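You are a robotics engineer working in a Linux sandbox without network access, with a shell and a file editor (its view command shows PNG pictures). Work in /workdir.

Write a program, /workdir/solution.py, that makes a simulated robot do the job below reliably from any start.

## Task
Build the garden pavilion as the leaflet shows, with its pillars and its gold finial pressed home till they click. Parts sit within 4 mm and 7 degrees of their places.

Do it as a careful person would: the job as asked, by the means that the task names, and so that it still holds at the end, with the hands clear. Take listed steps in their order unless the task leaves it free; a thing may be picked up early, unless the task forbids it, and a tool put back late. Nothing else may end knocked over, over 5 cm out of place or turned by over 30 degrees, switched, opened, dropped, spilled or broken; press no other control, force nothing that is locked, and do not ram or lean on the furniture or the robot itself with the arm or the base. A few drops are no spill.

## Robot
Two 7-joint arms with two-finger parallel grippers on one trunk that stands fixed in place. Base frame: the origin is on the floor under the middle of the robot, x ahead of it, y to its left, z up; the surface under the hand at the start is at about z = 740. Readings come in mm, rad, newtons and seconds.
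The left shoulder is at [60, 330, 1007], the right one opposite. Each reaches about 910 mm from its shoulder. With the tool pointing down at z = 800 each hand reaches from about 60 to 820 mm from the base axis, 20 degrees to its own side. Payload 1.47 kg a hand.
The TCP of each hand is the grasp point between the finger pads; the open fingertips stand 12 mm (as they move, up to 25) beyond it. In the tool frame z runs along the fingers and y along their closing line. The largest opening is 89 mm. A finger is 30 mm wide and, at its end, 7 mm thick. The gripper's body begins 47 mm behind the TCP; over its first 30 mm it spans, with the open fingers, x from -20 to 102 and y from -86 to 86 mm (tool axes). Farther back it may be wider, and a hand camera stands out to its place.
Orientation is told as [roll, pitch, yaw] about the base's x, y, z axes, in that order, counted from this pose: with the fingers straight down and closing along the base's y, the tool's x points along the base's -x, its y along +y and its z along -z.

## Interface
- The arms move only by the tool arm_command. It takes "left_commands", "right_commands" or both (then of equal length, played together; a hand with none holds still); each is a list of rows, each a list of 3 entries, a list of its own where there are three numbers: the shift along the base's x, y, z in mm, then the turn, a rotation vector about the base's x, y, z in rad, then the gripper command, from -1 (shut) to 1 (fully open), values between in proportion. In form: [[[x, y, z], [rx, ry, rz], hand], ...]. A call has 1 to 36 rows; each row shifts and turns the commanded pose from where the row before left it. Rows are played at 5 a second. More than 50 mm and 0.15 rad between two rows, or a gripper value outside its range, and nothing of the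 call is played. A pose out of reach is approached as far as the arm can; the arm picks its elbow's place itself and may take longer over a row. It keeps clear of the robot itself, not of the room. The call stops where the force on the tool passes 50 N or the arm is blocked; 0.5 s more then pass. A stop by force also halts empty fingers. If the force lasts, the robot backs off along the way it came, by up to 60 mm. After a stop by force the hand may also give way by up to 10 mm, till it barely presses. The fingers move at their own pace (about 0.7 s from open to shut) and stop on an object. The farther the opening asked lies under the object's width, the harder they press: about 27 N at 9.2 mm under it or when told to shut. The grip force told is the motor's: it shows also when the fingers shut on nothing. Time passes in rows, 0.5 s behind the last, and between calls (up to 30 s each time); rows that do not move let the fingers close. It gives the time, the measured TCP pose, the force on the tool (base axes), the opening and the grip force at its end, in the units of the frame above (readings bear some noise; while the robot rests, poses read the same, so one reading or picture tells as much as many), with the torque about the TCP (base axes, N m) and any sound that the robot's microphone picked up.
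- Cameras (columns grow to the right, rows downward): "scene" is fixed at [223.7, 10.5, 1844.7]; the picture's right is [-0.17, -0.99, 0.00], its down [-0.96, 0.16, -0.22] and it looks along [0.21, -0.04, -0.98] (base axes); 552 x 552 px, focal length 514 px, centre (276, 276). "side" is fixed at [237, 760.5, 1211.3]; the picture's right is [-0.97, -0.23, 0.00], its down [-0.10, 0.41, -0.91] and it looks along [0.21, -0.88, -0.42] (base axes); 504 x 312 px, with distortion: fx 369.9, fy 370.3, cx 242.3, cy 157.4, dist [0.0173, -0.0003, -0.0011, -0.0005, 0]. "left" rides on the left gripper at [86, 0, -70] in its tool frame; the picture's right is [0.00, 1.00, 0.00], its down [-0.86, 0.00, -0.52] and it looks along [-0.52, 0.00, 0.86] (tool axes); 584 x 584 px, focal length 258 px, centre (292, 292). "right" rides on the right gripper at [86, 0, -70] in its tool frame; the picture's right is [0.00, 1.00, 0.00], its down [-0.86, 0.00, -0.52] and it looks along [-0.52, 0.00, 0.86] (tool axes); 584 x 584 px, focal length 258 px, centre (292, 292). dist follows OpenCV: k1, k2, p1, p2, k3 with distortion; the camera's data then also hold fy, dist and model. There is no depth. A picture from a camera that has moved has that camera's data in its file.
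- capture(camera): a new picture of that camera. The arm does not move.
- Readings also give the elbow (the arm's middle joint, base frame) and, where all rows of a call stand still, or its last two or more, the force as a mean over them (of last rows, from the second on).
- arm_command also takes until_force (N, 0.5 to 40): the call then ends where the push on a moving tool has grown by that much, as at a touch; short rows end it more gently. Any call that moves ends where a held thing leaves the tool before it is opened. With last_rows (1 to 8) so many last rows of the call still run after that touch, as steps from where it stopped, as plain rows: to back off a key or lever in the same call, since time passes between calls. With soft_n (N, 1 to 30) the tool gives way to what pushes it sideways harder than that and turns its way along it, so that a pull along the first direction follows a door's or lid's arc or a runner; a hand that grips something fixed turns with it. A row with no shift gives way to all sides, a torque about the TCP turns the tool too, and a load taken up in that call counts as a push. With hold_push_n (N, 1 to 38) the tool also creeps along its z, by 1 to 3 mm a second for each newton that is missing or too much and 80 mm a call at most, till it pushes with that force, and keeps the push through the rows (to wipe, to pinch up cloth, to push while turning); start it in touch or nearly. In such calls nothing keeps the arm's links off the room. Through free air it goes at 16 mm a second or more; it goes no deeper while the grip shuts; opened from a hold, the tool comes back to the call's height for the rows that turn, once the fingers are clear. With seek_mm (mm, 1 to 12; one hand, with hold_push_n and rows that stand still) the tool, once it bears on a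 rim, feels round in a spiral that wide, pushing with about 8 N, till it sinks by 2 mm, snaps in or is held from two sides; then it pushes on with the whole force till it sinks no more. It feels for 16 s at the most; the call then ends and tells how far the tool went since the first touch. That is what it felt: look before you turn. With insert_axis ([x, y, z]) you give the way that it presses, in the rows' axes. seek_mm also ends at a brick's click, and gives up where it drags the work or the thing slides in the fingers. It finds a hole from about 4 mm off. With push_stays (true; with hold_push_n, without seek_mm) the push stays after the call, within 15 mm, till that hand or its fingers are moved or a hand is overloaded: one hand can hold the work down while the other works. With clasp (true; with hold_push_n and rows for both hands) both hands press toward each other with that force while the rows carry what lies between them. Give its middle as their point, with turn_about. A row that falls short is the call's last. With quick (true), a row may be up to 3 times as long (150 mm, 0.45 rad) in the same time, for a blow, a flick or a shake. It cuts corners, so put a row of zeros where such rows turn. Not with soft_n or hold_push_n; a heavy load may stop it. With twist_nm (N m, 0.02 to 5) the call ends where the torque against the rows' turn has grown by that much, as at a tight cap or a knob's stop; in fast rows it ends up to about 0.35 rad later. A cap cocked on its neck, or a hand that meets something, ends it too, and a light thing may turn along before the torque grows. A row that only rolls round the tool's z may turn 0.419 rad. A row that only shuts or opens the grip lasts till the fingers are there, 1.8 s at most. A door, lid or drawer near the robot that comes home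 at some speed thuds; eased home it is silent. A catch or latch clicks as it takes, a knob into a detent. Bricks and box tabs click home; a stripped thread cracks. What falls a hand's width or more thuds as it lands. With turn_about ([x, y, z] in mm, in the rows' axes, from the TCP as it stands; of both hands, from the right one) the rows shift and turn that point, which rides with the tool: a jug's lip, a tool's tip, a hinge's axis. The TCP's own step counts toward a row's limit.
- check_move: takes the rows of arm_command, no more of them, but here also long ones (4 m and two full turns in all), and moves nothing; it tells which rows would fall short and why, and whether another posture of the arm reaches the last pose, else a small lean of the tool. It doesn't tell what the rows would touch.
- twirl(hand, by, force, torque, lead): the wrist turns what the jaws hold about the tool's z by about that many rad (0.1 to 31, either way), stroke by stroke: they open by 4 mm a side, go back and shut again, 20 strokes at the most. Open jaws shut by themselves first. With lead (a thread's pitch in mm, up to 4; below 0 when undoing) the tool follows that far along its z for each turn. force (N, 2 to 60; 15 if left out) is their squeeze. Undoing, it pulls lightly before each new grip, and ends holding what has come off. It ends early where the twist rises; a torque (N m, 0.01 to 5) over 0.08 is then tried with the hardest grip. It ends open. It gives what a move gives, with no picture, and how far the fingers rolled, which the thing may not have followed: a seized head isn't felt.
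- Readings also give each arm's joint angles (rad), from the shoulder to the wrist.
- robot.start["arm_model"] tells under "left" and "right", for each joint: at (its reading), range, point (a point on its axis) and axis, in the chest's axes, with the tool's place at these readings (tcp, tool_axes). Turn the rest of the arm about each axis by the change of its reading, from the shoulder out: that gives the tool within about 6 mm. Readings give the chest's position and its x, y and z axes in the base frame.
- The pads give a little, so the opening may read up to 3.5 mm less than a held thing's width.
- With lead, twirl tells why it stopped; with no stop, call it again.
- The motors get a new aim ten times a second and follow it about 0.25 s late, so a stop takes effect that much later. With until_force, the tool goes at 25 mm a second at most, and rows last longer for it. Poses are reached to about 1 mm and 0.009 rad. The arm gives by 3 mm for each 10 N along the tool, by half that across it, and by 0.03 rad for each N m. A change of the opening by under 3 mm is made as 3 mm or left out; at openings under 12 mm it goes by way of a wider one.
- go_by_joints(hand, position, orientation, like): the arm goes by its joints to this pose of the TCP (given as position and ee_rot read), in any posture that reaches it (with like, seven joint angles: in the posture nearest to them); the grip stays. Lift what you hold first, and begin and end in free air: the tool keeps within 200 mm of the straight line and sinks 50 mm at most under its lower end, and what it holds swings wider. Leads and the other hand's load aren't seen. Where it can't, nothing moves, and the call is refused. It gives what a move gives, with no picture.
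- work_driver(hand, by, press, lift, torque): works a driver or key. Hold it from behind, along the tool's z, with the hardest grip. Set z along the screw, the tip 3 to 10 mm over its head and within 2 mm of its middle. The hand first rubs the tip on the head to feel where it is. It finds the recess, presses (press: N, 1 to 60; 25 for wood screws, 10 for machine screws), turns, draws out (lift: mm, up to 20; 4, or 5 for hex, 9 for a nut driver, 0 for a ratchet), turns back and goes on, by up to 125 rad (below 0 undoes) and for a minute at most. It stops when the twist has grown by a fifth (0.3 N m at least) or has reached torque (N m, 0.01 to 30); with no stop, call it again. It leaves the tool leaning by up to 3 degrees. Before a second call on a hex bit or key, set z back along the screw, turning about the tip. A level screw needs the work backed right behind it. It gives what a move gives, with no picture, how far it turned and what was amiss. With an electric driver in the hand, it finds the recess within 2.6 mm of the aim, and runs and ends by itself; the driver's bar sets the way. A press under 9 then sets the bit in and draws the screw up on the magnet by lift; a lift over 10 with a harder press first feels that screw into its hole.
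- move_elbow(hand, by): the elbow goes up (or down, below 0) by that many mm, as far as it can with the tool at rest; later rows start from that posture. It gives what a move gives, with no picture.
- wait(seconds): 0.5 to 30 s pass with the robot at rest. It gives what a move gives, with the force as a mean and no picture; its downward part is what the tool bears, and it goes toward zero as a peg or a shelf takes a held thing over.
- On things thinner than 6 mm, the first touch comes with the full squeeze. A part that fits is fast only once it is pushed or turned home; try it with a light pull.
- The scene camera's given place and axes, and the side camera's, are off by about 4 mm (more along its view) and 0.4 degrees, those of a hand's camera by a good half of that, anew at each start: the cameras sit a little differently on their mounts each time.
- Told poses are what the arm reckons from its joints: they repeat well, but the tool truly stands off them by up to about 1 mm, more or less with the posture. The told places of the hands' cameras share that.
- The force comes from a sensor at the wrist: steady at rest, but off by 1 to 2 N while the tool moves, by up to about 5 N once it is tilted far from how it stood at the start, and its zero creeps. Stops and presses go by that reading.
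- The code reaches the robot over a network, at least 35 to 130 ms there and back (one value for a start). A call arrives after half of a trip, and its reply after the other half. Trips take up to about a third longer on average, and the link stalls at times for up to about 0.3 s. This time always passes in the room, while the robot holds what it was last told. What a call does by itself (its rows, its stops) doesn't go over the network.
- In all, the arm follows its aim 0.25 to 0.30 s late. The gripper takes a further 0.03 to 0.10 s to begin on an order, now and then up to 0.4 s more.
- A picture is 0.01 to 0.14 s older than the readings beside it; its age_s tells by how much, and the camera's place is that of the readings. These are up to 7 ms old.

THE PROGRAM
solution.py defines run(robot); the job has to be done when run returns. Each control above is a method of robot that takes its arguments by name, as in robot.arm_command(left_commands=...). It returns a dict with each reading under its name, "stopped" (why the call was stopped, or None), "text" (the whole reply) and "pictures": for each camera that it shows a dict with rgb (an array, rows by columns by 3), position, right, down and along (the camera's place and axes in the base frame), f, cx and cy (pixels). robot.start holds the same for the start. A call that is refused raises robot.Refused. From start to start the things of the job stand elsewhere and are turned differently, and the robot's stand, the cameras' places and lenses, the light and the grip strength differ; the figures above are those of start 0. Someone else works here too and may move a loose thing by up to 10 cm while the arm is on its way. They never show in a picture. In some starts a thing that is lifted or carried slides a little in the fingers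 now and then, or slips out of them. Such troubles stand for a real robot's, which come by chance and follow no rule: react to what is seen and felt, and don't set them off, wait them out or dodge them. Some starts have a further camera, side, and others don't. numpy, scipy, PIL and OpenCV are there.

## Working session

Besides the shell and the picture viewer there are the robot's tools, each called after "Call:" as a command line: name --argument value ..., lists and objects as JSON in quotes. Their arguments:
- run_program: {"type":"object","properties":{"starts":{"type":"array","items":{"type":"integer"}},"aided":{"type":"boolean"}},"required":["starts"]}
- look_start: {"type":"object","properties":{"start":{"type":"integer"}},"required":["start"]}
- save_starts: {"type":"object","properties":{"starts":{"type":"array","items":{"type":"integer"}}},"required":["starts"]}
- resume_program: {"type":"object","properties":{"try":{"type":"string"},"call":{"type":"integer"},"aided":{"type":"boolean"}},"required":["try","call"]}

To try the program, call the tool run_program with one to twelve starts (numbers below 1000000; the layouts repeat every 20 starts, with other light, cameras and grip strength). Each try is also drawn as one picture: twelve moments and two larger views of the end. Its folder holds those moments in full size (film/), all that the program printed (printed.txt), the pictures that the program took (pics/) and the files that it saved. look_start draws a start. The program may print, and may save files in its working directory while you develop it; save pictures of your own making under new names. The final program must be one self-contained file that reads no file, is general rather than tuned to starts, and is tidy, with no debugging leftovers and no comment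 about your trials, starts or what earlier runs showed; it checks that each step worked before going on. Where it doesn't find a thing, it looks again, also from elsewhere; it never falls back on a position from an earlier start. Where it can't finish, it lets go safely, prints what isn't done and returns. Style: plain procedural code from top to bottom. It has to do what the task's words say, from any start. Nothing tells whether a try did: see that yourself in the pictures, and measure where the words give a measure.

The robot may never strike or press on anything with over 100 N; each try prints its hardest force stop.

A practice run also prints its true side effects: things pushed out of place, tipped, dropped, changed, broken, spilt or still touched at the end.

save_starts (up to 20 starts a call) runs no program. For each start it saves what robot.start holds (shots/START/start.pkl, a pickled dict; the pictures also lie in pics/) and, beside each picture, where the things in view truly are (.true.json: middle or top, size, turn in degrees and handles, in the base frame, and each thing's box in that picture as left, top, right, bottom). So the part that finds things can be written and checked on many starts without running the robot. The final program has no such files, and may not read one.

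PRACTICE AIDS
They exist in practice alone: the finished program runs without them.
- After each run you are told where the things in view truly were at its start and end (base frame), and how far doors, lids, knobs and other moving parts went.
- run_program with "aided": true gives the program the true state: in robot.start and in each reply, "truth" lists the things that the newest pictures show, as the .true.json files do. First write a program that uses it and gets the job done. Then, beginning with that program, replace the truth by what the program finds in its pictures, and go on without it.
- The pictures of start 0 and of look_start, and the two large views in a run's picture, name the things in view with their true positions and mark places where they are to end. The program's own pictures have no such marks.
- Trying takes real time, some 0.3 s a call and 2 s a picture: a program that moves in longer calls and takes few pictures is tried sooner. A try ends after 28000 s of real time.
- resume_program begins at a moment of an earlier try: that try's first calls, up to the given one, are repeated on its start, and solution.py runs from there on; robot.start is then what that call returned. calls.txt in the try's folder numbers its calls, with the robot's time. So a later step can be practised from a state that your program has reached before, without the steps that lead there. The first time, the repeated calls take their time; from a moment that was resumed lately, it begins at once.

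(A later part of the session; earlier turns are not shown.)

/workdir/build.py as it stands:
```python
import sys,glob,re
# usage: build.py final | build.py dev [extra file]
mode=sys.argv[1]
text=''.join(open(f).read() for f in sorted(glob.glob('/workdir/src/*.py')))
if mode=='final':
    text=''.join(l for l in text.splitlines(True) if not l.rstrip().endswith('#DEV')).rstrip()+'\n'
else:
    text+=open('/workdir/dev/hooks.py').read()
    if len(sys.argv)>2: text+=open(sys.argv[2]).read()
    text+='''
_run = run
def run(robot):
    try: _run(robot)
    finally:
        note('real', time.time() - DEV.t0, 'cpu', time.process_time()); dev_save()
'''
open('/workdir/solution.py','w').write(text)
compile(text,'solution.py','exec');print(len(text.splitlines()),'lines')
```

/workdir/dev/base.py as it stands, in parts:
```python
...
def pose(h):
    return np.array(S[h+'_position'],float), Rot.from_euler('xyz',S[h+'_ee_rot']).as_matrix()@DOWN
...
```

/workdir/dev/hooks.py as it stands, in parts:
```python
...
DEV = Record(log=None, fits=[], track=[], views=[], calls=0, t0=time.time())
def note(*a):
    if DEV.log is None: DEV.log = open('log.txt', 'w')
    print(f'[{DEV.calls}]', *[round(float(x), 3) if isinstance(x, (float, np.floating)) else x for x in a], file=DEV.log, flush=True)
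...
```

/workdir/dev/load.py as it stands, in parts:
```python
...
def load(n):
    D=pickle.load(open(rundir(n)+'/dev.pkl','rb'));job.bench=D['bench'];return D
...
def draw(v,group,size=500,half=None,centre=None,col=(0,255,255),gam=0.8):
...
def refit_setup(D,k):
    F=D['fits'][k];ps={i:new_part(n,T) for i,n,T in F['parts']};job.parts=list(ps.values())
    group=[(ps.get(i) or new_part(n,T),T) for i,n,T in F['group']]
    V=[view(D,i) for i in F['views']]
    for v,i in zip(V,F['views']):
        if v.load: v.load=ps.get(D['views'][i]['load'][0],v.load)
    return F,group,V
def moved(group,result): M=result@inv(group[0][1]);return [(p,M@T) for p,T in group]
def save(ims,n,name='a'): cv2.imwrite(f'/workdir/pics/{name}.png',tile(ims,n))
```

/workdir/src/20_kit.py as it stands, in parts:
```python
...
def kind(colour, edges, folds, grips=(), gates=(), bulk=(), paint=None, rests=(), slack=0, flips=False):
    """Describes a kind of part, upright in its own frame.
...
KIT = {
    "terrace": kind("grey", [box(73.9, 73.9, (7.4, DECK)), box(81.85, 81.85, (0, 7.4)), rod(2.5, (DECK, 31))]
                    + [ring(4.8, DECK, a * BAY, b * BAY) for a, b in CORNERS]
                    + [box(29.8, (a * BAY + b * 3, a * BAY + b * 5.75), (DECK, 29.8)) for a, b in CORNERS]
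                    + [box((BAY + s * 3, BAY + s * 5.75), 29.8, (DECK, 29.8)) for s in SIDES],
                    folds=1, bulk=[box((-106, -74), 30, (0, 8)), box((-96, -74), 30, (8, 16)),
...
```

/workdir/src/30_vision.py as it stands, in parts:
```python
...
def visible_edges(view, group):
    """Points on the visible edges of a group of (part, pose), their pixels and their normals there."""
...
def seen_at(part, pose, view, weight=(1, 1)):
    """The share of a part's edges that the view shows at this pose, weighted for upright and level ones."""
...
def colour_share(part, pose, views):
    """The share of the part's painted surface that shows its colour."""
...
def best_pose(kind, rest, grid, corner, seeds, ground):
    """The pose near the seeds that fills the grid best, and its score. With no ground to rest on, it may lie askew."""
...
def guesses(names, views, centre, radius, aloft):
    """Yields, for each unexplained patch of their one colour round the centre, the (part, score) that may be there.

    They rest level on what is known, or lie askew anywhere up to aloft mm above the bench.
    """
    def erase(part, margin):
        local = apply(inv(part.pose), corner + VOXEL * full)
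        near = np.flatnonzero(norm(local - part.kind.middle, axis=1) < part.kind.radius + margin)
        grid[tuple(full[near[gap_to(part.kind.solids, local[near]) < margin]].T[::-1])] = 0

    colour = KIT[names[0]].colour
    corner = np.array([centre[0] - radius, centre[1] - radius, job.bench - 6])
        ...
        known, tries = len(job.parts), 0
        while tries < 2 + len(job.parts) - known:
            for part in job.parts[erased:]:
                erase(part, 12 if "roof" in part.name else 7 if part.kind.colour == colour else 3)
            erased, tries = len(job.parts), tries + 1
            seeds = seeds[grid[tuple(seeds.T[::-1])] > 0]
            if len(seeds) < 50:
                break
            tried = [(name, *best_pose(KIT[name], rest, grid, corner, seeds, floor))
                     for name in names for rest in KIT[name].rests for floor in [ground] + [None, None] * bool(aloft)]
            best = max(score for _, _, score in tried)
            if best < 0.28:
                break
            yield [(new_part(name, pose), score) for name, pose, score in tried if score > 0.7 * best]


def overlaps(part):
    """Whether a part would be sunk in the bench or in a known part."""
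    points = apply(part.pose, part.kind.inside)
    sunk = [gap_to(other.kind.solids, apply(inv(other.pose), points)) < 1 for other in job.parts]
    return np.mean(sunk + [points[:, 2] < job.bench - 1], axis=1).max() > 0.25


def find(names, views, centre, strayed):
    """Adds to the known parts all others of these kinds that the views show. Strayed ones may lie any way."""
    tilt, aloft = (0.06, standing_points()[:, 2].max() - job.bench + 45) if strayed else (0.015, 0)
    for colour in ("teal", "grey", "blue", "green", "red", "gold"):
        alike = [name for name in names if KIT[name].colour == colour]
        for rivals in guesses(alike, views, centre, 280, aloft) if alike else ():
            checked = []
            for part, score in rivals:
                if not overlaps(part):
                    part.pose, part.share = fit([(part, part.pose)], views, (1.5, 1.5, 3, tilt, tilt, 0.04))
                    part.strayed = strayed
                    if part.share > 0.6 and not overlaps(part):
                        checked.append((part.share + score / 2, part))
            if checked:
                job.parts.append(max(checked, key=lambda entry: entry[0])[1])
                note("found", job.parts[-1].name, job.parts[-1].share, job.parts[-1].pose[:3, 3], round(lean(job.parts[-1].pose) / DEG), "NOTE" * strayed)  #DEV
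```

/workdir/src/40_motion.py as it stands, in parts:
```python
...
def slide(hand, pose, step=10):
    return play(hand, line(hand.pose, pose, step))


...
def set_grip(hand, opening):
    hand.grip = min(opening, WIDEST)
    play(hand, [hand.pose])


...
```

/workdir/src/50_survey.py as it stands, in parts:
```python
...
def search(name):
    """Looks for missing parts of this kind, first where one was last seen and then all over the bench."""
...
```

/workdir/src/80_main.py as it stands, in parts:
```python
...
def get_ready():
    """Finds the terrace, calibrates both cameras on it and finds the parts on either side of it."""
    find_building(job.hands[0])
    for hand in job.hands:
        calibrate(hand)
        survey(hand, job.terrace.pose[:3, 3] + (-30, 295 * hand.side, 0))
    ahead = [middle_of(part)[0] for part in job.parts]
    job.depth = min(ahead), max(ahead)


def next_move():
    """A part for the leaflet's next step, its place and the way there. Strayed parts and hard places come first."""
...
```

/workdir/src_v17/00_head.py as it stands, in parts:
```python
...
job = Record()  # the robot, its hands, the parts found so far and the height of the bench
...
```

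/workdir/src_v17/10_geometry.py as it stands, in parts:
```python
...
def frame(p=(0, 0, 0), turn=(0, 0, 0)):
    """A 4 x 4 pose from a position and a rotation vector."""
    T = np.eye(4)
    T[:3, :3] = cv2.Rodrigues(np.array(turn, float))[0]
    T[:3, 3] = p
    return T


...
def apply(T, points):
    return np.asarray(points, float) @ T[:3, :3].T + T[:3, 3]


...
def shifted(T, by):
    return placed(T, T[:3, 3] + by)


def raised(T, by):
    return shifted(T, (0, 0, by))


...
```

Call:
run_program --starts '[41,43,44,47,48,49]'

```text
start 41: the program ran to its end; ended at 1159 s after 785 calls; force stops 0; side effects: none; picture: runs/021_start41/film.png
truly, at the start (base frame, mm): stone terrace middle [551.0, -57.0, 755.0], turned 79.0 degrees; tiny round table middle [402.0, 99.0, 760.0], turned -90.0 degrees; gold capital middle [484.0, 390.0, 746.0], turned -136.0 degrees; gold capital middle [402.0, 257.0, 752.0], turned -90.0 degrees; gold capital middle [402.0, 205.0, 752.0], turned -90.0 degrees; gold capital middle [402.0, 153.0, 752.0], turned -90.0 degrees; lattice railing middle [520.0, 318.0, 763.0], turned 0.0 degrees; lattice railing middle [520.0, 280.0, 763.0], turned 0.0 degrees; lattice railing middle [520.0, 242.0, 763.0], turned 0.0 degrees; blue beam middle [520.0, 204.0, 751.0], turned 0.0 degrees; blue beam middle [520.0, 128.0, 751.0], turned 0.0 degrees; green beam middle [520.0, 166.0, 751.0], turned 0.0 degrees; green beam middle [519.0, 90.0, 751.0], turned 0.0 degrees; large roof middle [578.0, -398.0, 778.0], turned -92.0 degrees; window storey middle [424.0, -415.0, 761.0], turned -92.0 degrees; small roof middle [440.0, -273.0, 776.0], turned -92.0 degrees
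truly, at the end (base frame, mm): stone terrace middle [550.0, -57.0, 755.0], turned 79.0 degrees; tiny round table middle [539.0, -55.0, 778.0], turned -93.0 degrees; gold capital middle [481.0, -94.0, 855.0], turned 160.0 degrees; gold capital middle [597.0, -15.0, 855.0], turned -80.0 degrees; gold capital middle [500.0, 4.0, 855.0], turned -108.0 degrees; gold capital middle [579.0, -113.0, 855.0], turned -129.0 degrees; lattice railing middle [529.0, -104.0, 781.0], turned -11.0 degrees; lattice railing middle [490.0, -45.0, 781.0], turned -101.0 degrees; lattice railing middle [548.0, -6.0, 781.0], turned -11.0 degrees; blue beam middle [529.0, -104.0, 866.0], turned -11.0 degrees; blue beam middle [549.0, -6.0, 866.0], turned -11.0 degrees; green beam middle [490.0, -46.0, 877.0], turned 79.0 degrees; green beam middle [588.0, -65.0, 877.0], turned 79.0 degrees; large roof middle [539.0, -56.0, 896.0], turned -101.0 degrees; window storey middle [539.0, -56.0, 928.0], turned -101.0 degrees; small roof middle [538.0, -56.0, 964.0], turned -101.0 degrees
Setback: the large roof slipped out of the fingers
The pavilion is built.

start 43: the program ran to its end; ended at 1130 s after 784 calls; force stops 0; side effects: none; picture: runs/021_start43/film.png
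truly, at the start (base frame, mm): stone terrace middle [446.0, -22.0, 755.0], turned -173.0 degrees; tiny round table middle [301.0, 149.0, 760.0], turned -90.0 degrees; gold capital middle [301.0, 432.0, 746.0], turned -169.0 degrees; gold capital middle [301.0, 307.0, 752.0], turned -90.0 degrees; gold capital middle [301.0, 255.0, 752.0], turned -90.0 degrees; gold capital middle [301.0, 203.0, 752.0], turned -90.0 degrees; lattice railing middle [419.0, 367.0, 763.0], turned 0.0 degrees; lattice railing middle [419.0, 329.0, 763.0], turned 0.0 degrees; lattice railing middle [419.0, 291.0, 763.0], turned 0.0 degrees; blue beam middle [419.0, 253.0, 751.0], turned 0.0 degrees; blue beam middle [419.0, 177.0, 751.0], turned 0.0 degrees; green beam middle [419.0, 215.0, 751.0], turned 0.0 degrees; green beam middle [419.0, 139.0, 751.0], turned 0.0 degrees; large roof middle [506.0, -329.0, 778.0], turned -95.0 degrees; window storey middle [340.0, -398.0, 761.0], turned -54.0 degrees; small roof middle [331.0, -228.0, 776.0], turned -90.0 degrees
truly, at the end (base frame, mm): stone terrace middle [446.0, -22.0, 755.0], turned -173.0 degrees; tiny round table middle [448.0, -34.0, 778.0], turned -88.0 degrees; gold capital middle [491.0, 22.0, 855.0], turned 136.0 degrees; gold capital middle [392.0, 9.0, 855.0], turned -143.0 degrees; gold capital middle [503.0, -77.0, 855.0], turned -118.0 degrees; gold capital middle [404.0, -90.0, 855.0], turned -121.0 degrees; lattice railing middle [398.0, -41.0, 781.0], turned -83.0 degrees; lattice railing middle [455.0, -83.0, 781.0], turned 7.0 degrees; lattice railing middle [497.0, -28.0, 781.0], turned -83.0 degrees; blue beam middle [498.0, -28.0, 866.0], turned -83.0 degrees; blue beam middle [398.0, -41.0, 866.0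], turned -83.0 degrees; green beam middle [454.0, -84.0, 877.0], turned 7.0 degrees; green beam middle [442.0, 16.0, 877.0], turned 7.0 degrees; large roof middle [448.0, -34.0, 896.0], turned -83.0 degrees; window storey middle [448.0, -35.0, 928.0], turned 7.0 degrees; small roof middle [448.0, -34.0, 964.0], turned -83.0 degrees
The pavilion is built.

start 44: the program ran to its end; ended at 1146 s after 798 calls; force stops 0; side effects: none; picture: runs/021_start44/film.png
truly, at the start (base frame, mm): stone terrace middle [512.0, -26.0, 755.0], turned -99.0 degrees; tiny round table middle [397.0, 150.0, 760.0], turned -90.0 degrees; gold capital middle [394.0, 429.0, 746.0], turned 100.0 degrees; gold capital middle [397.0, 308.0, 752.0], turned -90.0 degrees; gold capital middle [397.0, 256.0, 752.0], turned -90.0 degrees; gold capital middle [397.0, 204.0, 752.0], turned -90.0 degrees; lattice railing middle [515.0, 369.0, 763.0], turned 0.0 degrees; lattice railing middle [515.0, 331.0, 763.0], turned 0.0 degrees; lattice railing middle [515.0, 293.0, 763.0], turned 0.0 degrees; blue beam middle [515.0, 255.0, 751.0], turned 0.0 degrees; blue beam middle [515.0, 179.0, 751.0], turned 0.0 degrees; green beam middle [515.0, 217.0, 751.0], turned 0.0 degrees; green beam middle [515.0, 141.0, 751.0], turned 0.0 degrees; large roof middle [615.0, -375.0, 778.0], turned 10.0 degrees; window storey middle [464.0, -356.0, 761.0], turned 25.0 degrees; small roof middle [431.0, -228.0, 776.0], turned -90.0 degrees
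truly, at the end (base frame, mm): stone terrace middle [512.0, -26.0, 755.0], turned -99.0 degrees; tiny round table middle [524.0, -28.0, 778.0], turned -92.0 degrees; gold capital middle [581.0, 14.0, 855.0], turned 72.0 degrees; gold capital middle [467.0, -70.0, 855.0], turned -130.0 degrees; gold capital middle [482.0, 29.0, 855.0], turned -108.0 degrees; gold capital middle [566.0, -85.0, 855.0], turned -108.0 degrees; lattice railing middle [532.0, 21.0, 781.0], turned -9.0 degrees; lattice railing middle [573.0, -35.0, 781.0], turned -99.0 degrees; lattice railing middle [516.0, -77.0, 781.0], turned -9.0 degrees; blue beam middle [517.0, -77.0, 866.0], turned -9.0 degrees; blue beam middle [532.0, 22.0, 866.0], turned -9.0 degrees; green beam middle [574.0, -35.0, 877.0], turned -99.0 degrees; green beam middle [475.0, -20.0, 877.0], turned -99.0 degrees; large roof middle [525.0, -27.0, 896.0], turned -9.0 degrees; window storey middle [525.0, -26.0, 928.0], turned -9.0 degrees; small roof middle [525.0, -26.0, 964.0], turned -99.0 degrees
The pavilion is built.

start 47: the program ran to its end; ended at 1289 s after 865 calls; force stops 0; side effects: none; picture: runs/021_start47/film.png
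truly, at the start (base frame, mm): stone terrace middle [490.0, -63.0, 755.0], turned 82.0 degrees; tiny round table middle [388.0, 98.0, 760.0], turned -90.0 degrees; gold capital middle [402.0, 412.0, 746.0], turned 162.0 degrees; gold capital middle [388.0, 256.0, 752.0], turned -90.0 degrees; gold capital middle [388.0, 204.0, 752.0], turned -90.0 degrees; gold capital middle [388.0, 152.0, 752.0], turned -90.0 degrees; lattice railing middle [506.0, 318.0, 763.0], turned 0.0 degrees; lattice railing middle [506.0, 280.0, 763.0], turned 0.0 degrees; lattice railing middle [506.0, 242.0, 763.0], turned 0.0 degrees; blue beam middle [506.0, 204.0, 751.0], turned 0.0 degrees; blue beam middle [506.0, 128.0, 751.0], turned 0.0 degrees; green beam middle [506.0, 166.0, 751.0], turned 0.0 degrees; green beam middle [506.0, 90.0, 751.0], turned 0.0 degrees; large roof middle [614.0, -422.0, 778.0], turned 91.0 degrees; window storey middle [421.0, -447.0, 761.0], turned -172.0 degrees; small roof middle [429.0, -277.0, 776.0], turned -89.0 degrees
truly, at the end (base frame, mm): stone terrace middle [490.0, -63.0, 755.0], turned 82.0 degrees; tiny round table middle [478.0, -61.0, 778.0], turned -95.0 degrees; gold capital middle [535.0, -19.0, 855.0], turned 103.0 degrees; gold capital middle [422.0, -104.0, 855.0], turned -104.0 degrees; gold capital middle [436.0, -5.0, 855.0], turned -106.0 degrees; gold capital middle [520.0, -118.0, 855.0], turned -117.0 degrees; lattice railing middle [428.0, -55.0, 781.0], turned -99.0 degrees; lattice railing middle [471.0, -111.0, 781.0], turned -8.0 degrees; lattice railing middle [485.0, -12.0, 781.0], turned -8.0 degrees; blue beam middle [471.0, -111.0, 866.0], turned -8.0 degrees; blue beam middle [485.0, -12.0, 866.0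], turned -8.0 degrees; green beam middle [528.0, -68.0, 877.0], turned -98.0 degrees; green beam middle [429.0, -54.0, 877.0], turned -98.0 degrees; large roof middle [479.0, -62.0, 896.0], turned 82.0 degrees; window storey middle [479.0, -62.0, 928.0], turned 172.0 degrees; small roof middle [479.0, -61.0, 964.0], turned -98.0 degrees
Setback: the large roof is no longer where it was
The pavilion is built.

start 48: the program ran to its end; ended at 1050 s after 756 calls; force stops 0; side effects: none; picture: runs/021_start48/film.png
truly, at the start (base frame, mm): stone terrace middle [444.0, -23.0, 755.0], turned 105.0 degrees; tiny round table middle [340.0, 144.0, 760.0], turned -86.0 degrees; gold capital middle [344.0, 359.0, 752.0], turned -11.0 degrees; gold capital middle [329.0, 301.0, 752.0], turned -86.0 degrees; gold capital middle [333.0, 250.0, 752.0], turned -86.0 degrees; gold capital middle [336.0, 198.0, 752.0], turned -86.0 degrees; lattice railing middle [442.0, 371.0, 763.0], turned 4.0 degrees; lattice railing middle [445.0, 333.0, 763.0], turned 4.0 degrees; lattice railing middle [447.0, 295.0, 763.0], turned 4.0 degrees; blue beam middle [450.0, 257.0, 751.0], turned 4.0 degrees; blue beam middle [456.0, 182.0, 751.0], turned 4.0 degrees; green beam middle [453.0, 219.0, 751.0], turned 4.0 degrees; green beam middle [459.0, 144.0, 751.0], turned 4.0 degrees; large roof middle [517.0, -357.0, 778.0], turned -87.0 degrees; window storey middle [345.0, -370.0, 761.0], turned -15.0 degrees; small roof middle [369.0, -246.0, 776.0], turned -87.0 degrees
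truly, at the end (base frame, mm): stone terrace middle [444.0, -23.0, 755.0], turned 105.0 degrees; tiny round table middle [432.0, -26.0, 778.0], turned -99.0 degrees; gold capital middle [468.0, 36.0, 855.0], turned -69.0 degrees; gold capital middle [371.0, 9.0, 855.0], turned -113.0 degrees; gold capital middle [396.0, -88.0, 855.0], turned -113.0 degrees; gold capital middle [493.0, -62.0, 855.0], turned -112.0 degrees; lattice railing middle [445.0, -75.0, 781.0], turned 15.0 degrees; lattice railing middle [420.0, 22.0, 781.0], turned 15.0 degrees; lattice railing middle [384.0, -40.0, 781.0], turned -75.0 degrees; blue beam middle [420.0, 22.0, 866.0], turned 15.0 degrees; blue beam middle [446.0, -75.0, 866.0], turned 15.0 degrees; green beam middle [481.0, -14.0, 877.0], turned -75.0 degrees; green beam middle [384.0, -39.0, 877.0], turned -75.0 degrees; large roof middle [433.0, -27.0, 896.0], turned -75.0 degrees; window storey middle [434.0, -27.0, 928.0], turned 15.0 degrees; small roof middle [433.0, -28.0, 964.0], turned -75.0 degrees
The pavilion is built.

start 49: the program ran to its end; ended at 1053 s after 717 calls; force stops 0; side effects: none; picture: runs/021_start49/film.png
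truly, at the start (base frame, mm): stone terrace middle [469.0, -74.0, 755.0], turned -88.0 degrees; tiny round table middle [297.0, 100.0, 760.0], turned -90.0 degrees; gold capital middle [337.0, 452.0, 746.0], turned -149.0 degrees; gold capital middle [297.0, 258.0, 752.0], turned -90.0 degrees; gold capital middle [297.0, 206.0, 752.0], turned -90.0 degrees; gold capital middle [297.0, 154.0, 752.0], turned -90.0 degrees; lattice railing middle [415.0, 319.0, 763.0], turned 0.0 degrees; lattice railing middle [415.0, 281.0, 763.0], turned 0.0 degrees; lattice railing middle [415.0, 243.0, 763.0], turned 0.0 degrees; blue beam middle [415.0, 205.0, 751.0], turned 0.0 degrees; blue beam middle [415.0, 129.0, 751.0], turned 0.0 degrees; green beam middle [415.0, 167.0, 751.0], turned 0.0 degrees; green beam middle [415.0, 91.0, 751.0], turned 0.0 degrees; large roof middle [520.0, -412.0, 778.0], turned -92.0 degrees; window storey middle [317.0, -432.0, 761.0], turned 135.0 degrees; small roof middle [331.0, -278.0, 776.0], turned -90.0 degrees
truly, at the end (base frame, mm): stone terrace middle [470.0, -74.0, 755.0], turned -88.0 degrees; tiny round table middle [482.0, -74.0, 778.0], turned -81.0 degrees; gold capital middle [530.0, -23.0, 855.0], turned 152.0 degrees; gold capital middle [433.0, -125.0, 855.0], turned -115.0 degrees; gold capital middle [430.0, -26.0, 855.0], turned -119.0 degrees; gold capital middle [533.0, -122.0, 855.0], turned -155.0 degrees; lattice railing middle [532.0, -72.0, 781.0], turned -88.0 degrees; lattice railing middle [483.0, -124.0, 781.0], turned 2.0 degrees; lattice railing middle [480.0, -24.0, 781.0], turned 2.0 degrees; blue beam middle [480.0, -24.0, 866.0], turned 2.0 degrees; blue beam middle [483.0, -124.0, 866.0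], turned 2.0 degrees; green beam middle [532.0, -72.0, 877.0], turned -88.0 degrees; green beam middle [432.0, -75.0, 877.0], turned -88.0 degrees; large roof middle [482.0, -74.0, 896.0], turned -88.0 degrees; window storey middle [482.0, -74.0, 928.0], turned -178.0 degrees; small roof middle [482.0, -74.0, 964.0], turned -88.0 degrees
The pavilion is built.
```

```bash
cd /workdir; cat > odd <<'E'
#!/bin/bash
# odd RUN : only the unusual lines of each start
for d in /workdir/runs/$(printf %03d $1)_start*; do s=${d##*start}; echo "-- $s"; /workdir/sm $1.$s | awk '{n=gsub(/\]h/,"]h")} n>'${2:-2}' || /TROUBLE|REFUSED|NOTE|False.*False/ || /(\[| )-?([4-9]|[1-9][0-9])\.[0-9]*( [-0-9.]+)*\] SLID/' | sed -E 's/load \[[^]]*\] //g' | cut -c1-${W:-330}; done
E
chmod +x odd; ./odd 21; W=220 ./lg 21.41 0 9999 all | grep -B5 "slipped" | grep -v " load"; grep -h -m1 "allow a turn" -r runs/021_start41/*.txt | head -2
```

```text
-- 41
[290] railing left 1.16  | [305] [0.2 0.04 11.22 0. 0.07 -0.11] SLID | h16.9 | h0.4 | 
[587] large roof right 0.115  | [598] TROUBLE the large roof slipped out of the fingers | [608] search large roof [577.65 -396.91 794.21] | [617] found large roof 0.886 [576.89 -396.44 745.66] 0 NOTE | 
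-- 43
[368] capital left 0.173  | [372] REFUSED it found no way there; nothing moved | h0.8 | 
[400] capital left 0.153  | [403] REFUSED it found no way there; nothing moved | h1.3 | 
[428] capital left 0.152  | [432] REFUSED it found no way there; nothing moved | h-0.1 | 
[459] capital left 0.161  | [462] REFUSED it found no way there; nothing moved | h32.7 | [-0.2 0.]h31.5 | [-0.8 0.]h-0.2 | 
-- 44
-- 47
[274] railing left 1.227  | h17.5 | h4.0 | [0. -0.2]h4.6 | [0. -0.4]h5.2 | [0. -0.8]h5.3 | [0. 1.]h-0.7 | 
[370] railing left 1.159  | h18.4 | h4.4 | [0. -0.4]h3.9 | [0. -0.6]h4.0 | [0. 0.8]h8.0 | [0. -0.2]h3.8 | 
[686] large roof right 5.439 [22. 0. 22. -0.] | [696] TROUBLE the large roof is no longer where it was | [706] search large roof [789.53 -118.69 775.75] | [715] found large roof 0.92 [614.21 -419.59 745.19] 1 NOTE | 
[759] window storey right 0.382  | [776] [0.07 -0.25 6.58 0.13 0.36 0.09] SLID | h-1.1 | 
-- 48
[364] capital left 0.163  | [367] REFUSED it found no way there; nothing moved | [382] [-1.77 -0.13 -0.86 0.23 0.7 0.01] SLID | h0.8 | 
[390] capital left 0.141  | [393] REFUSED it found no way there; nothing moved | h0.5 | 
[449] capital left 0.151  | [453] REFUSED it found no way there; nothing moved | h-0.3 | 
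[597] large roof right 0.696  | [619] [-0.18 0.22 6.04 -0.36 -0.29 0.52] SLID | h-0.5 | 
[627] window storey right 0.306  | [630] REFUSED it found no way there; nothing moved | h-1.2 | 
-- 49
[594] . r 5 {'until_force': 4} t 891.2 [576.8 -396.2 846.5] err [-0.3 0.7 -0.1] [-0. -4. -2.] F [-0.2 -0.5 0.2] w 50.0 
[595] . r 8 {'until_force': 4} t 893.4 [576.5 -397.4 820.8] err [-0.6 -0.5 -0.7] [-0. -4. -2.] F [-0.4 -0.2 0.3] w 50.0 
[596] . r 2 t 894.6 [576.5 -397.4 820.9] err [0. 0. 0.1] [0. 0. 0.] F [-0.4 -0.3 0.4] w 40.0 
[598] . r 6 t 896.9 [577.3 -397. 837.3] err [0.8 0.1 0.5] [-1. -1. -2.] F [-0.3 -0.3 -0.1] w 0.0 stopped in row 6 (right hand): the held thing left the tool; the commanded pose is now the meas 
[598] TROUBLE the large roof slipped out of the fingers
```

```bash
cd /workdir && ./lg 21.47 0 70 | grep -E "found.*(roof|storey|finial)"; W=150 ./lg 21.47 686 700 all; for d in runs/017* runs/020* runs/021*; do grep -E "found" $d/log.txt | grep -v NOTE | sed -E 's/^\[[0-9]+\] found //' | awk -v d=${d##*/} '{n=$1; s=$2; if (s !~ /^[01]/) {n=$1"_"$2; s=$3}; c[n]++; if(!(n in m)||s<m[n]) m[n]=s} END{printf "%s: ",d; for(n in c) printf "%s %d %.2f, ", substr(n,1,5), c[n], m[n]; print ""}'; done
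```

```text
[33] found large roof 0.717 [614.74 -419.46 745.27] 0 
[33] found small roof 0.945 [428.81 -275.39 745.69] 0 
[33] found large roof 0.775 [789.65 -118.72 743.4] 0 
[33] found window storey 0.837 [420.68 -445.13 745.31] 0 
[33] found finial 0.861 [534.5 -254.06 745.31] 0 
[686] NOTE inspect 0.792 [0.29 -0.03 0.21] [0.01 0.01 0.]
[686] inspected table 0.921 0.74 
[686] inspected railing 0.92 0.708 
[686] inspected railing 0.874 0.748 
[686] inspected railing 0.836 0.849 
[686] inspected capital 0.779 0.885 
[686] inspected capital 0.861 1.0 
[686] inspected capital 0.89 0.948 
[686] inspected capital 0.723 0.545 
[686] inspected blue beam 0.89 0.918 
[686] inspected blue beam 0.865 0.886 
[686] inspected green beam 0.927 0.918 
[686] inspected green beam 0.889 0.929 
[686] check large roof 0.279 0.031 [0.63 0.12 -0.53] 0.282
[686] ===== large roof right 5.439 [22. 0. 22. -0.]
[687] . r 2 t 1022.7 [329.7 -540. 1029.8] err [0. -0.1 0.] [0. 0. 0.] F [0.2 -0.3 0.1] w 50.1 
[688] . l 0 sag 0 side 6 t 1024.9 [443.2 128.7 965.7] err [0. -0.6 -0.1] [2. 4. -0.] F [0.4 0.4 -0.1] w 24.1 
[689] . l 0 sag 0 side 8 t 1026.4 [405.1 265.5 987.7] err [-0.4 -0.7 0.4] [-6. -3. 6.] F [0.4 0.4 0.] w 24.1 
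[690] . l 0 sag 0 side 8 t 1028.0 [367.5 402.7 1008.7] err [-0.2 -0.4 -0.] [-3. 1. 2.] F [0.6 0.2 -0.1] w 24.1 
[691] . l 0 sag 0 side 8 t 1029.5 [329.4 539.5 1030.3] err [-0.6 -0.5 0.1] [-2. -1. 5.] F [0.6 0.4 -0.1] w 24.1 
[692] . r 0 sag -0 side 8 t 1030.9 [419.4 -434.2 983.1] err [0. 0.4 -0.1] [-1. 1. -1.] F [0.2 -0.4 0.6] w 50.1 
[693] . r 0 sag 0 side 8 t 1032.5 [508.7 -328.9 936.5] err [-0.3 0.5 -0.1] [1. 4. -1.] F [-0.3 -0.7 0.] w 50.1 
[694] . r 0 sag -6 side 15 t 1034.5 [598.6 -224.3 890.2] err [0.1 -0.1 0.2] [-1. -2. 1.] F [-0.2 -0.2 0.9] w 50.1 
[695] . r 0 sag 0 side 5 t 1035.9 [687.9 -118.2 843.5] err [-0.2 0.8 0.2] [-2. 7. -5.] F [-0.2 -1.1 0.2] w 50.1 
[696] pick look large roof 0.268 0.085 [789.14 -118.6 743.09] [-0.39 0.09 -0.31] 0.195
[696] TROUBLE the large roof is no longer where it was
[697] . r 6 t 1038.1 [688.1 -119. 930.1] err [0.1 -1. -0.5] [-0. -3. -2.] F [-0.1 -0.7 0.1] w 50.1 
[698] . r 0 sag -13 side 1 t 1039.7 [579. -116.6 932.5] err [-0.4 0. 0.1] [2. -5. -0.] F [0. -0.6 0.3] w 50.1 
[699] . r 0 sag 0 side 1 t 1041.5 [470.5 -115.5 942.5] err [-0.4 -0.3 -0.5] [1. -4. -4.] F [0.3 0. 0.2] w 50.1 
017_start35: table 1 0.86, finia 1 0.86, capit 4 0.83, pilla 4 0.71, blue_ 2 0.94, green 2 0.89, small 1 0.93, large 1 0.91, raili 3 0.78, windo 1 0.86, 
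017_start36: table 1 0.77, finia 1 0.85, capit 4 0.95, pilla 4 0.78, blue_ 2 0.93, green 2 0.92, small 1 0.89, large 1 0.87, windo 1 0.87, raili 4 0.60, 
017_start38: table 1 0.84, finia 1 0.85, capit 4 0.87, pilla 4 0.75, blue_ 2 0.95, green 2 0.97, small 1 0.93, large 1 0.85, raili 3 0.78, windo 1 0.84, 
017_start40: table 1 0.83, finia 1 0.85, capit 4 0.90, pilla 4 0.74, blue_ 2 0.97, green 2 0.98, small 1 0.94, large 1 0.94, raili 3 0.77, windo 1 0.80, 
020_start21: table 1 0.90, finia 1 0.86, capit 4 0.94, pilla 4 0.80, blue_ 2 0.98, green 2 0.98, small 1 0.92, large 1 0.91, windo 1 0.88, raili 4 0.60, 
020_start23: [63]_ 1 0.00, table 1 0.84, finia 1 0.89, capit 4 0.95, pilla 4 0.75, blue_ 2 0.97, green 2 0.96, small 1 0.96, [1415 1 0.00, large 1 0.89, [1365 1 0.00, windo 1 0.89, raili 4 0.63, 
020_start26: table 1 0.86, finia 1 0.84, capit 4 0.89, pilla 4 0.76, blue_ 2 0.94, green 2 0.91, small 1 0.93, large 1 0.93, raili 3 0.75, windo 1 0.83, 
020_start27: table 1 0.91, finia 1 0.88, capit 4 0.94, pilla 4 0.83, blue_ 2 0.98, green 2 0.97, small 1 0.95, large 1 0.84, windo 1 0.85, raili 4 0.67, 
021_start41: table 1 0.89, finia 1 0.83, capit 4 0.92, pilla 4 0.77, blue_ 2 0.96, green 2 0.95, small 1 0.94, large 1 0.92, raili 3 0.82, windo 1 0.84, 
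021_start43: table 1 0.93, finia 1 0.89, capit 4 0.94, pilla 4 0.75, blue_ 2 0.98, green 2 0.97, small 1 0.96, [432] 1 0.00, [403] 1 0.00, large 1 0.93, [372] 1 0.00, raili 3 0.83, windo 1 0.86, [462] 1 0.00, 
021_start44: table 1 0.90, finia 1 0.87, capit 4 0.95, pilla 4 0.77, blue_ 2 0.96, green 2 0.95, small 1 0.91, large 1 0.92, raili 3 0.82, windo 1 0.83, 
021_start47: table 1 0.85, finia 1 0.86, capit 4 0.91, pilla 4 0.76, blue_ 2 0.97, green 2 0.97, small 1 0.94, large 2 0.72, raili 3 0.70, windo 1 0.84, 
021_start48: table 1 0.79, finia 1 0.78, capit 4 0.88, pilla 4 0.75, blue_ 2 0.92, [367] 1 0.00, green 2 0.93, small 1 0.91, large 1 0.95, [393] 1 0.00, [630] 1 0.00, [453] 1 0.00, raili 3 0.81, windo 1 0.79, 
021_start49: table 1 0.87, finia 1 0.74, capit 4 0.86, pilla 4 0.80, blue_ 2 0.95, green 2 0.94, small 1 0.90, large 1 0.90, raili 3 0.86, windo 1 0.76, 
```

```bash
cd /workdir && cat > /tmp/t.py <<'E'
from dev.load import *
D=load('21.47');ims=[]
for k,F in enumerate(D['fits']):
    if F['call']==33 and F['group'][0][1]=='large roof' and F['share']>0.7:
        F,g,V=refit_setup(D,k);g=moved(g,F['result']);p,T=g[0]
        print(F['share'],T[:3,3],[len(visible_edges(v,g)[0]) for v in V],np.array([seen_at(p,T,v) for v in V]),np.array([colour_share(p,T,[v]) for v in V]))
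        ims+=[draw(v,g,320) for v in V]
save(ims,4)
E
python3 -c "exec(open('/tmp/t.py').read())"; grep -h calibrated runs/021*/log.txt | sed -E 's/ +/ /g'
```

```text
0.7174767525150225 [ 614.74 -419.46  745.27] [155, 215, 221, 137] [0.97 0.91 0.61 0.75] [0.76 0.94 0.95 0.83]
0.7745400946587324 [ 789.65 -118.72  743.4 ] [6, 0, 0, 26] [ nan  nan  nan 0.82] [1.   0.   0.   0.33]
[24] calibrated right [ 0.69 2.9 -1.69] [-1.27 -3.8 3.89] [-1.94 0.38 -0.31] 0.243
[52] calibrated left [-1.64 1.07 -4.12] [ 0.22 -0.18 0.59] [-1.03 1.22 0.32] 0.206
[24] calibrated right [ 1.27 0.52 -0.45] [-2.02 -3.48 2.34] [-1.13 0.65 0.3 ] 0.159
[52] calibrated left [-0.25 1.48 -0.94] [-1.04 -2.39 -0.06] [-0.13 0.08 0.16] 0.158
[24] calibrated right [-1.24 -1.43 -1.39] [-0.43 -1.31 4.46] [-0.39 -0.31 -0.61] 0.253
[52] calibrated left [2.96 0.24 1.96] [-0.83 -1.77 -0.76] [-2.48 2.04 0.76] 0.344
[24] calibrated right [-0.21 1.55 -1.78] [ 0.59 -3.19 -4.3 ] [-0.19 1.5 -0.06] 0.222
[51] calibrated left [-2.29 0.44 0.85] [-3.17 -0.96 -4.18] [-1.21 2.55 0.31] 0.129
[24] calibrated right [-0.27 -0.78 -3.02] [-0.2 -1.49 9.99] [-0.73 -0.52 0.13] 0.212
[51] calibrated left [-1.46 0.87 3.93] [-1.23 0.93 -4.23] [ 0.98 -2.23 -0.12] 0.225
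[25] calibrated right [-0.41 -0.07 3.87] [2.17 0.73 1.61] [-1.28 0.3 -0.07] 0.226
[52] calibrated left [1.49 0.64 5.24] [ 1.27 -3.34 3.32] [ 0.34 0.62 -1.41] 0.25
```

View /workdir/pics/a.png

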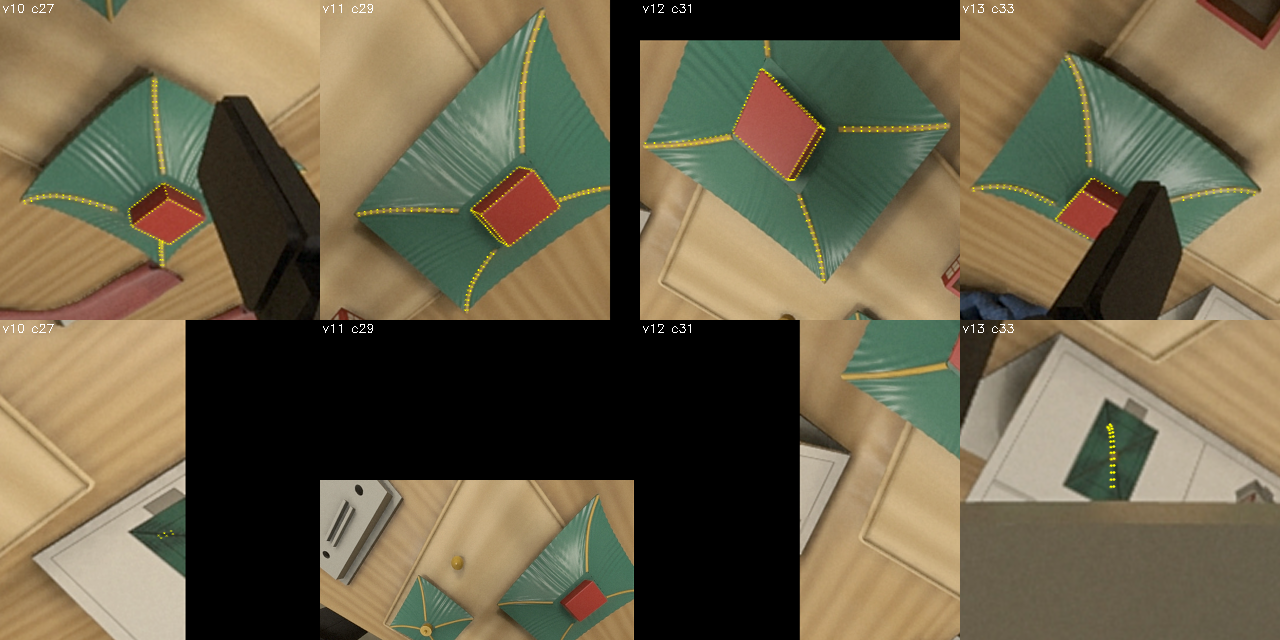

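```bash
cd /workdir && cat > dev/t_false.py <<'E'
from dev.load import *
import re
R=[]
for run in sys.argv[1:]:
  for d in sorted(glob.glob(f'runs/{int(run):03d}_start*')):
    n=run+'.'+d.split('start')[1];D=load(n)
    for m in re.finditer(r'\[(\d+)\] found ([a-z ]+) ([0-9.]+) \[([^]]*)\] (\d+)',open(d+'/log.txt').read()):
        c=int(m[1]);pos=np.array(m[4].split(),float)
        k=[k for k,F in enumerate(D['fits']) if F['call']==c and norm(F['result'][:3,3]-pos)<.02][0]
        F,g,V=refit_setup(D,k);g=moved(g,F['result']);p,T=g[0]
        P=apply(T,p.kind.points);low=P[:,2].min()-job.bench
        R.append((n,c,m[2],F['share'],colour_share(p,T,V),sorted(len(visible_edges(v,g)[0]) for v in V),int(m[5]),round(low),pos.round()))
pickle.dump(R,open('/tmp/finds.pkl','wb'))
E
python3 -m dev.t_false 16 20 21; python3 - <<'E'
import pickle,numpy as np
R=pickle.load(open('/tmp/finds.pkl','rb'))
print(len(R))
import collections
G=collections.defaultdict(list)
for r in R:
    up=r[6]<3 and -3<r[7]<9 and r[5][-2]>25
    if up: G[r[2]].append((r[3],r[4],r[3]+r[4],r[5][-2]))
for k,v in G.items(): print(k,len(v),np.min(v,0).round(2),np.median(v,0).round(2))
O=sorted([r for r in R if not(r[6]<3 and -3<r[7]<9 and r[5][-2]>25)],key=lambda r:r[3]+r[4])
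for r in O: print(f'{r[0]}:{r[1]} {r[2][:5]} {r[3]:.2f} c{r[4]:.2f} n{r[5][-2]} a{r[6]} z{r[7]}',end=' | ')
E
```

```text
449
small roof 16 [  0.9    0.81   1.72 205.  ] [  0.93   0.84   1.77 227.  ]
large roof 16 [ 0.72  0.78  1.6  91.  ] [  0.91   0.9    1.81 221.  ]
window storey 15 [  0.75   0.78   1.57 308.  ] [  0.84   0.85   1.69 318.  ]
finial 15 [  0.74   0.98   1.72 142.  ] [  0.86   0.99   1.86 154.  ]
table 18 [  0.79   0.85   1.72 107.  ] [  0.89   0.93   1.8  113.5 ]
blue beam 35 [  0.92   0.85   1.8  144.  ] [  0.98   0.89   1.86 152.  ]
green beam 33 [  0.88   0.86   1.73 127.  ] [  0.97   0.9    1.87 153.  ]
pillar 63 [ 0.72  0.81  1.54 60.  ] [  0.81   0.9    1.71 219.  ]
railing 53 [ 0.7   0.48  1.21 98.  ] [  0.85   0.57   1.45 114.  ]
capital 69 [ 0.84  0.76  1.63 95.  ] [  0.95   0.94   1.86 104.  ]
16.21:506 raili 0.62 c0.00 n18 a100 z-10 | 20.23:874 pilla 0.65 c0.01 n18 a167 z-15 | 20.21:500 capit 0.70 c0.00 n0 a9 z71 | 20.27:472 pilla 0.66 c0.05 n15 a4 z5 | 20.21:359 raili 0.77 c0.00 n11 a42 z0 | 20.21:703 capit 0.77 c0.00 n15 a131 z86 | 20.27:472 pilla 0.60 c0.20 n54 a85 z58 | 20.23:766 pilla 0.62 c0.19 n64 a90 z84 | 16.27:934 small 0.62 c0.22 n198 a9 z53 | 20.26:1346 finia 0.92 c0.00 n0 a49 z51 | 16.21:506 raili 0.92 c0.00 n13 a91 z-57 | 20.26:1346 large 0.92 c0.00 n9 a10 z-16 | 20.23:956 pilla 0.63 c0.30 n11 a86 z73 | 16.21:535 raili 0.93 c0.00 n0 a12 z-43 | 16.27:934 small 0.61 c0.36 n217 a12 z22 | 20.26:1973 raili 0.74 c0.23 n0 a9 z98 | 16.21:535 raili 0.64 c0.33 n14 a76 z53 | 16.27:297 raili 0.68 c0.30 n108 a35 z-2 | 20.27:225 pilla 0.67 c0.37 n127 a56 z41 | 20.27:225 pilla 0.62 c0.42 n55 a90 z33 | 16.21:506 raili 0.61 c0.49 n71 a98 z5 | 20.26:1949 raili 0.74 c0.40 n0 a125 z96 | 20.27:33 raili 0.67 c0.48 n72 a91 z1 | 20.23:1177 raili 0.63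 c0.55 n57 a100 z-6 | 20.23:956 pilla 0.64 c0.57 n110 a40 z32 | 21.47:33 large 0.77 c0.43 n6 a0 z3 | 16.27:33 raili 0.70 c0.51 n73 a91 z0 | 20.21:33 raili 0.60 c0.63 n56 a90 z0 | 16.21:282 raili 0.64 c0.60 n87 a111 z14 | 20.23:766 pilla 0.63 c0.67 n172 a127 z34 | 20.23:894 pilla 0.60 c0.70 n205 a53 z41 | 20.23:894 pilla 0.63 c0.67 n115 a67 z46 | 20.26:975 blue  0.60 c0.71 n67 a137 z22 | 16.27:684 blue  0.62 c0.71 n128 a62 z13 | 16.27:684 blue  0.61 c0.72 n122 a56 z11 | 20.26:1925 raili 0.64 c0.70 n12 a19 z98 | 20.23:956 pilla 0.61 c0.74 n158 a118 z42 | 20.23:1001 pilla 0.64 c0.72 n49 a4 z23 | 20.23:766 pilla 0.64 c0.74 n80 a65 z44 | 20.21:309 raili 0.72 c0.67 n51 a74 z-2 | 20.23:811 pilla 0.64 c0.76 n47 a2 z23 | 20.23:33 raili 0.63 c0.78 n93 a90 z-1 | 20.26:1997 raili 0.63 c0.84 n79 a123 z26 | 20.27:371 pilla 0.62 c0.86 n43 a118 z47 | 16.23:33 raili 0.66 c0.82 n89 a90 z0 | 20.26:1901 blue  0.65 c0.84 n65 a90 z10 | 16.27:934 small 0.65 c0.85 n21 a13 z13 | 20.26:1973 raili 0.74 c0.78 n98 a137 z23 | 20.26:2053 finia 0.67 c0.86 n35 a145 z-3 | 20.26:1901 green 0.61 c0.93 n129 a15 z0 | 20.26:1949 raili 0.77 c0.77 n100 a138 z23 | 16.21:613 raili 0.85 c0.70 n110 a105 z0 | 16.21:535 raili 0.74 c0.86 n51 a96 z1 | 20.26:1925 raili 0.83 c0.78 n99 a138 z23 | 20.26:1901 raili 0.77 c0.84 n72 a135 z24 | 16.21:559 raili 0.88 c0.75 n99 a103 z0 | 20.21:1150 green 0.77 c0.87 n140 a89 z6 | 20.26:119 pilla 0.65 c0.99 n174 a81 z7 | 20.21:660 capit 0.84 c0.81 n168 a180 z0 | 20.21:597 capit 0.90 c0.75 n104 a3 z5 | 20.21:1427 windo 0.83 c0.83 n303 a27 z5 | 20.21:1230 green 0.82 c0.87 n135 a89 z6 | 16.26:181 table 0.70 c0.99 n101 a20 z-7 | 20.26:1720 large 0.83 c0.87 n198 a4 z6 | 16.26:94 table 0.75 c0.96 n158 a155 z1 | 20.21:1110 green 0.83 c0.89 n143 a89 z6 | 20.26:679 capit 0.91 c0.81 n104 a3 z6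 | 20.21:1190 green 0.84 c0.88 n144 a89 z6 | 20.21:1064 green 0.82 c0.92 n85 a89 z23 | 20.26:1854 green 0.82 c0.92 n145 a16 z1 | 16.27:1321 finia 0.79 c0.96 n152 a85 z6 | 20.26:445 raili 0.81 c0.95 n107 a99 z0 | 20.26:975 blue  0.84 c0.92 n111 a17 z30 | 16.27:1048 finia 0.79 c0.97 n150 a83 z6 | 20.23:1519 capit 0.83 c0.93 n155 a90 z5 | 20.26:2030 blue  0.93 c0.83 n47 a89 z0 | 16.27:1014 finia 0.82 c0.95 n148 a87 z6 | 20.26:1072 green 0.86 c0.92 n145 a2 z17 | 20.27:225 pilla 0.79 c1.00 n215 a90 z1 | 16.21:282 raili 0.81 c0.98 n109 a89 z9 | 20.21:1364 large 0.90 c0.89 n183 a13 z18 | 16.27:1220 finia 0.83 c0.97 n149 a88 z6 | 16.27:1254 finia 0.85 c0.96 n149 a88 z7 | 20.26:1925 large 0.89 c0.92 n188 a11 z-1 | 20.27:181 pilla 0.81 c1.00 n211 a91 z0 | 20.21:703 capit 0.87 c0.94 n155 a89 z5 | 16.23:93 table 0.90 c0.91 n156 a179 z0 | 16.27:641 blue  0.90 c0.91 n101 a90 z47 | 20.21:500 capit 0.85 c0.97 n145 a90 z-2 | 16.27:1355 finia 0.85 c0.96 n151 a87 z6 | 16.27:1117 finia 0.84 c0.98 n147 a84 z5 | 20.26:1720 green 0.90 c0.92 n152 a0 z132 | 20.27:974 green 0.91 c0.92 n118 a16 z0 | 20.27:472 pilla 0.96 c0.87 n77 a3 z1 | 16.26:173 green 0.95 c0.87 n155 a4 z5 | 16.27:825 large 0.94 c0.89 n188 a14 z6 | 16.27:1081 finia 0.86 c0.98 n149 a88 z6 | 20.26:1159 large 0.94 c0.90 n187 a5 z7 | 20.23:93 table 0.92 c0.93 n157 a179 z0 | 20.23:1446 capit 0.85 c1.00 n168 a179 z0 | 20.26:1854 green 0.92 c0.92 n132 a17 z102 | 20.26:1805 green 0.90 c0.95 n106 a35 z24 | 20.23:258 table 0.89 c0.96 n132 a68 z0 | 20.26:1346 large 0.96 c0.90 n231 a4 z6 | 20.23:1326 capit 0.87 c0.98 n127 a91 z5 | 20.26:1526 large 0.95 c0.91 n230 a4 z6 | 16.21:506 raili 0.89 c0.98 n84 a103 z0 | 20.27:1047 blue  0.94 c0.93 n96 a7 z109 | 16.27:1187 finia 0.90 c0.97 n149 a85 z6 | 16.27:1153 finia 0.89 c0.99 n151 a89 z6 | 16.27:1288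 finia 0.91 c0.97 n150 a88 z6 | 16.27:978 finia 0.92 c0.99 n148 a106 z7 | 20.23:1177 raili 0.99 c0.93 n107 a90 z0 | 16.27:92 table 0.94 c0.99 n98 a0 z24 | 20.21:309 raili 0.99 c0.97 n100 a90 z0 | 20.26:488 raili 0.98 c0.98 n110 a90 z0 | 
```

```bash
cd /workdir && cat > /tmp/e.py <<'E'
from dev.ed import *
sub('30','''    They rest level on what is known, or lie askew anywhere up to aloft mm above the bench.''','''    They stand upright on what is known or, with aloft, lie in any way up to so many mm above the bench.''')
sub('30','''            tried = [(name, *best_pose(KIT[name], rest, grid, corner, seeds, floor))
                     for name in names for rest in KIT[name].rests for floor in [ground] + [None, None] * bool(aloft)]
''','''            tried = [(name, *best_pose(KIT[name], rest, grid, corner, seeds, floor)) for name in names
                     for rest, floor in (product(KIT[name].rests, (ground, None, None)) if aloft else [(0, ground)])]
''')
sub('30','''                    if part.share > 0.6 and not overlaps(part):''','''                    witnesses = sum(len(visible_edges(view, [(part, part.pose)])[0]) > 30 for view in views)
                    if part.share > 0.6 and witnesses > 1 and not overlaps(part):''')
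sub('80','''    job.depth = min(ahead), max(ahead)
''','''    job.depth = min(ahead), max(ahead)
    for place in job.places:
        search(place.name)
''')
E
python3 -c "exec(open('/tmp/e.py').read())"; cat > dev/x_low.py <<'E'
DEV.dropped = {}; DEV.rng = None
DEV.P = {'table': 1, 'pillar': .6, 'railing': 1, 'capital': .6, 'blue beam': .3, 'green beam': .3, 'large roof': .3, 'small roof': 1}
def dev_fault(hand, place, stage):
    if DEV.rng is None: DEV.rng = np.random.default_rng(int(abs(job.terrace.pose[0, 3]) * 1000) + DEV.calls)
    if stage or id(hand.load) in DEV.dropped or hand.load.strayed or DEV.rng.random() > DEV.P.get(place.name, 1): return
    DEV.dropped[id(hand.load)] = hand.load
    u = DEV.rng.uniform(0, 50)
    slide(hand, shifted(hand.pose @ frame(turn=DEV.rng.normal(size=3) * 0.02), np.r_[DEV.rng.normal(size=2) * 1, u]), 20)
    note('NOTE dropping', round(u), (hand.pose @ hand.load_pose)[:3, 3].round())
    part, hand.load = hand.load, None
    set_grip(hand, hand.width + 4); slide(hand, raised(hand.pose, 50), 20); hand.load = part
    set_grip(hand, 0)
E
python3 build.py dev dev/x_low.py
```

```text
1691 lines
```

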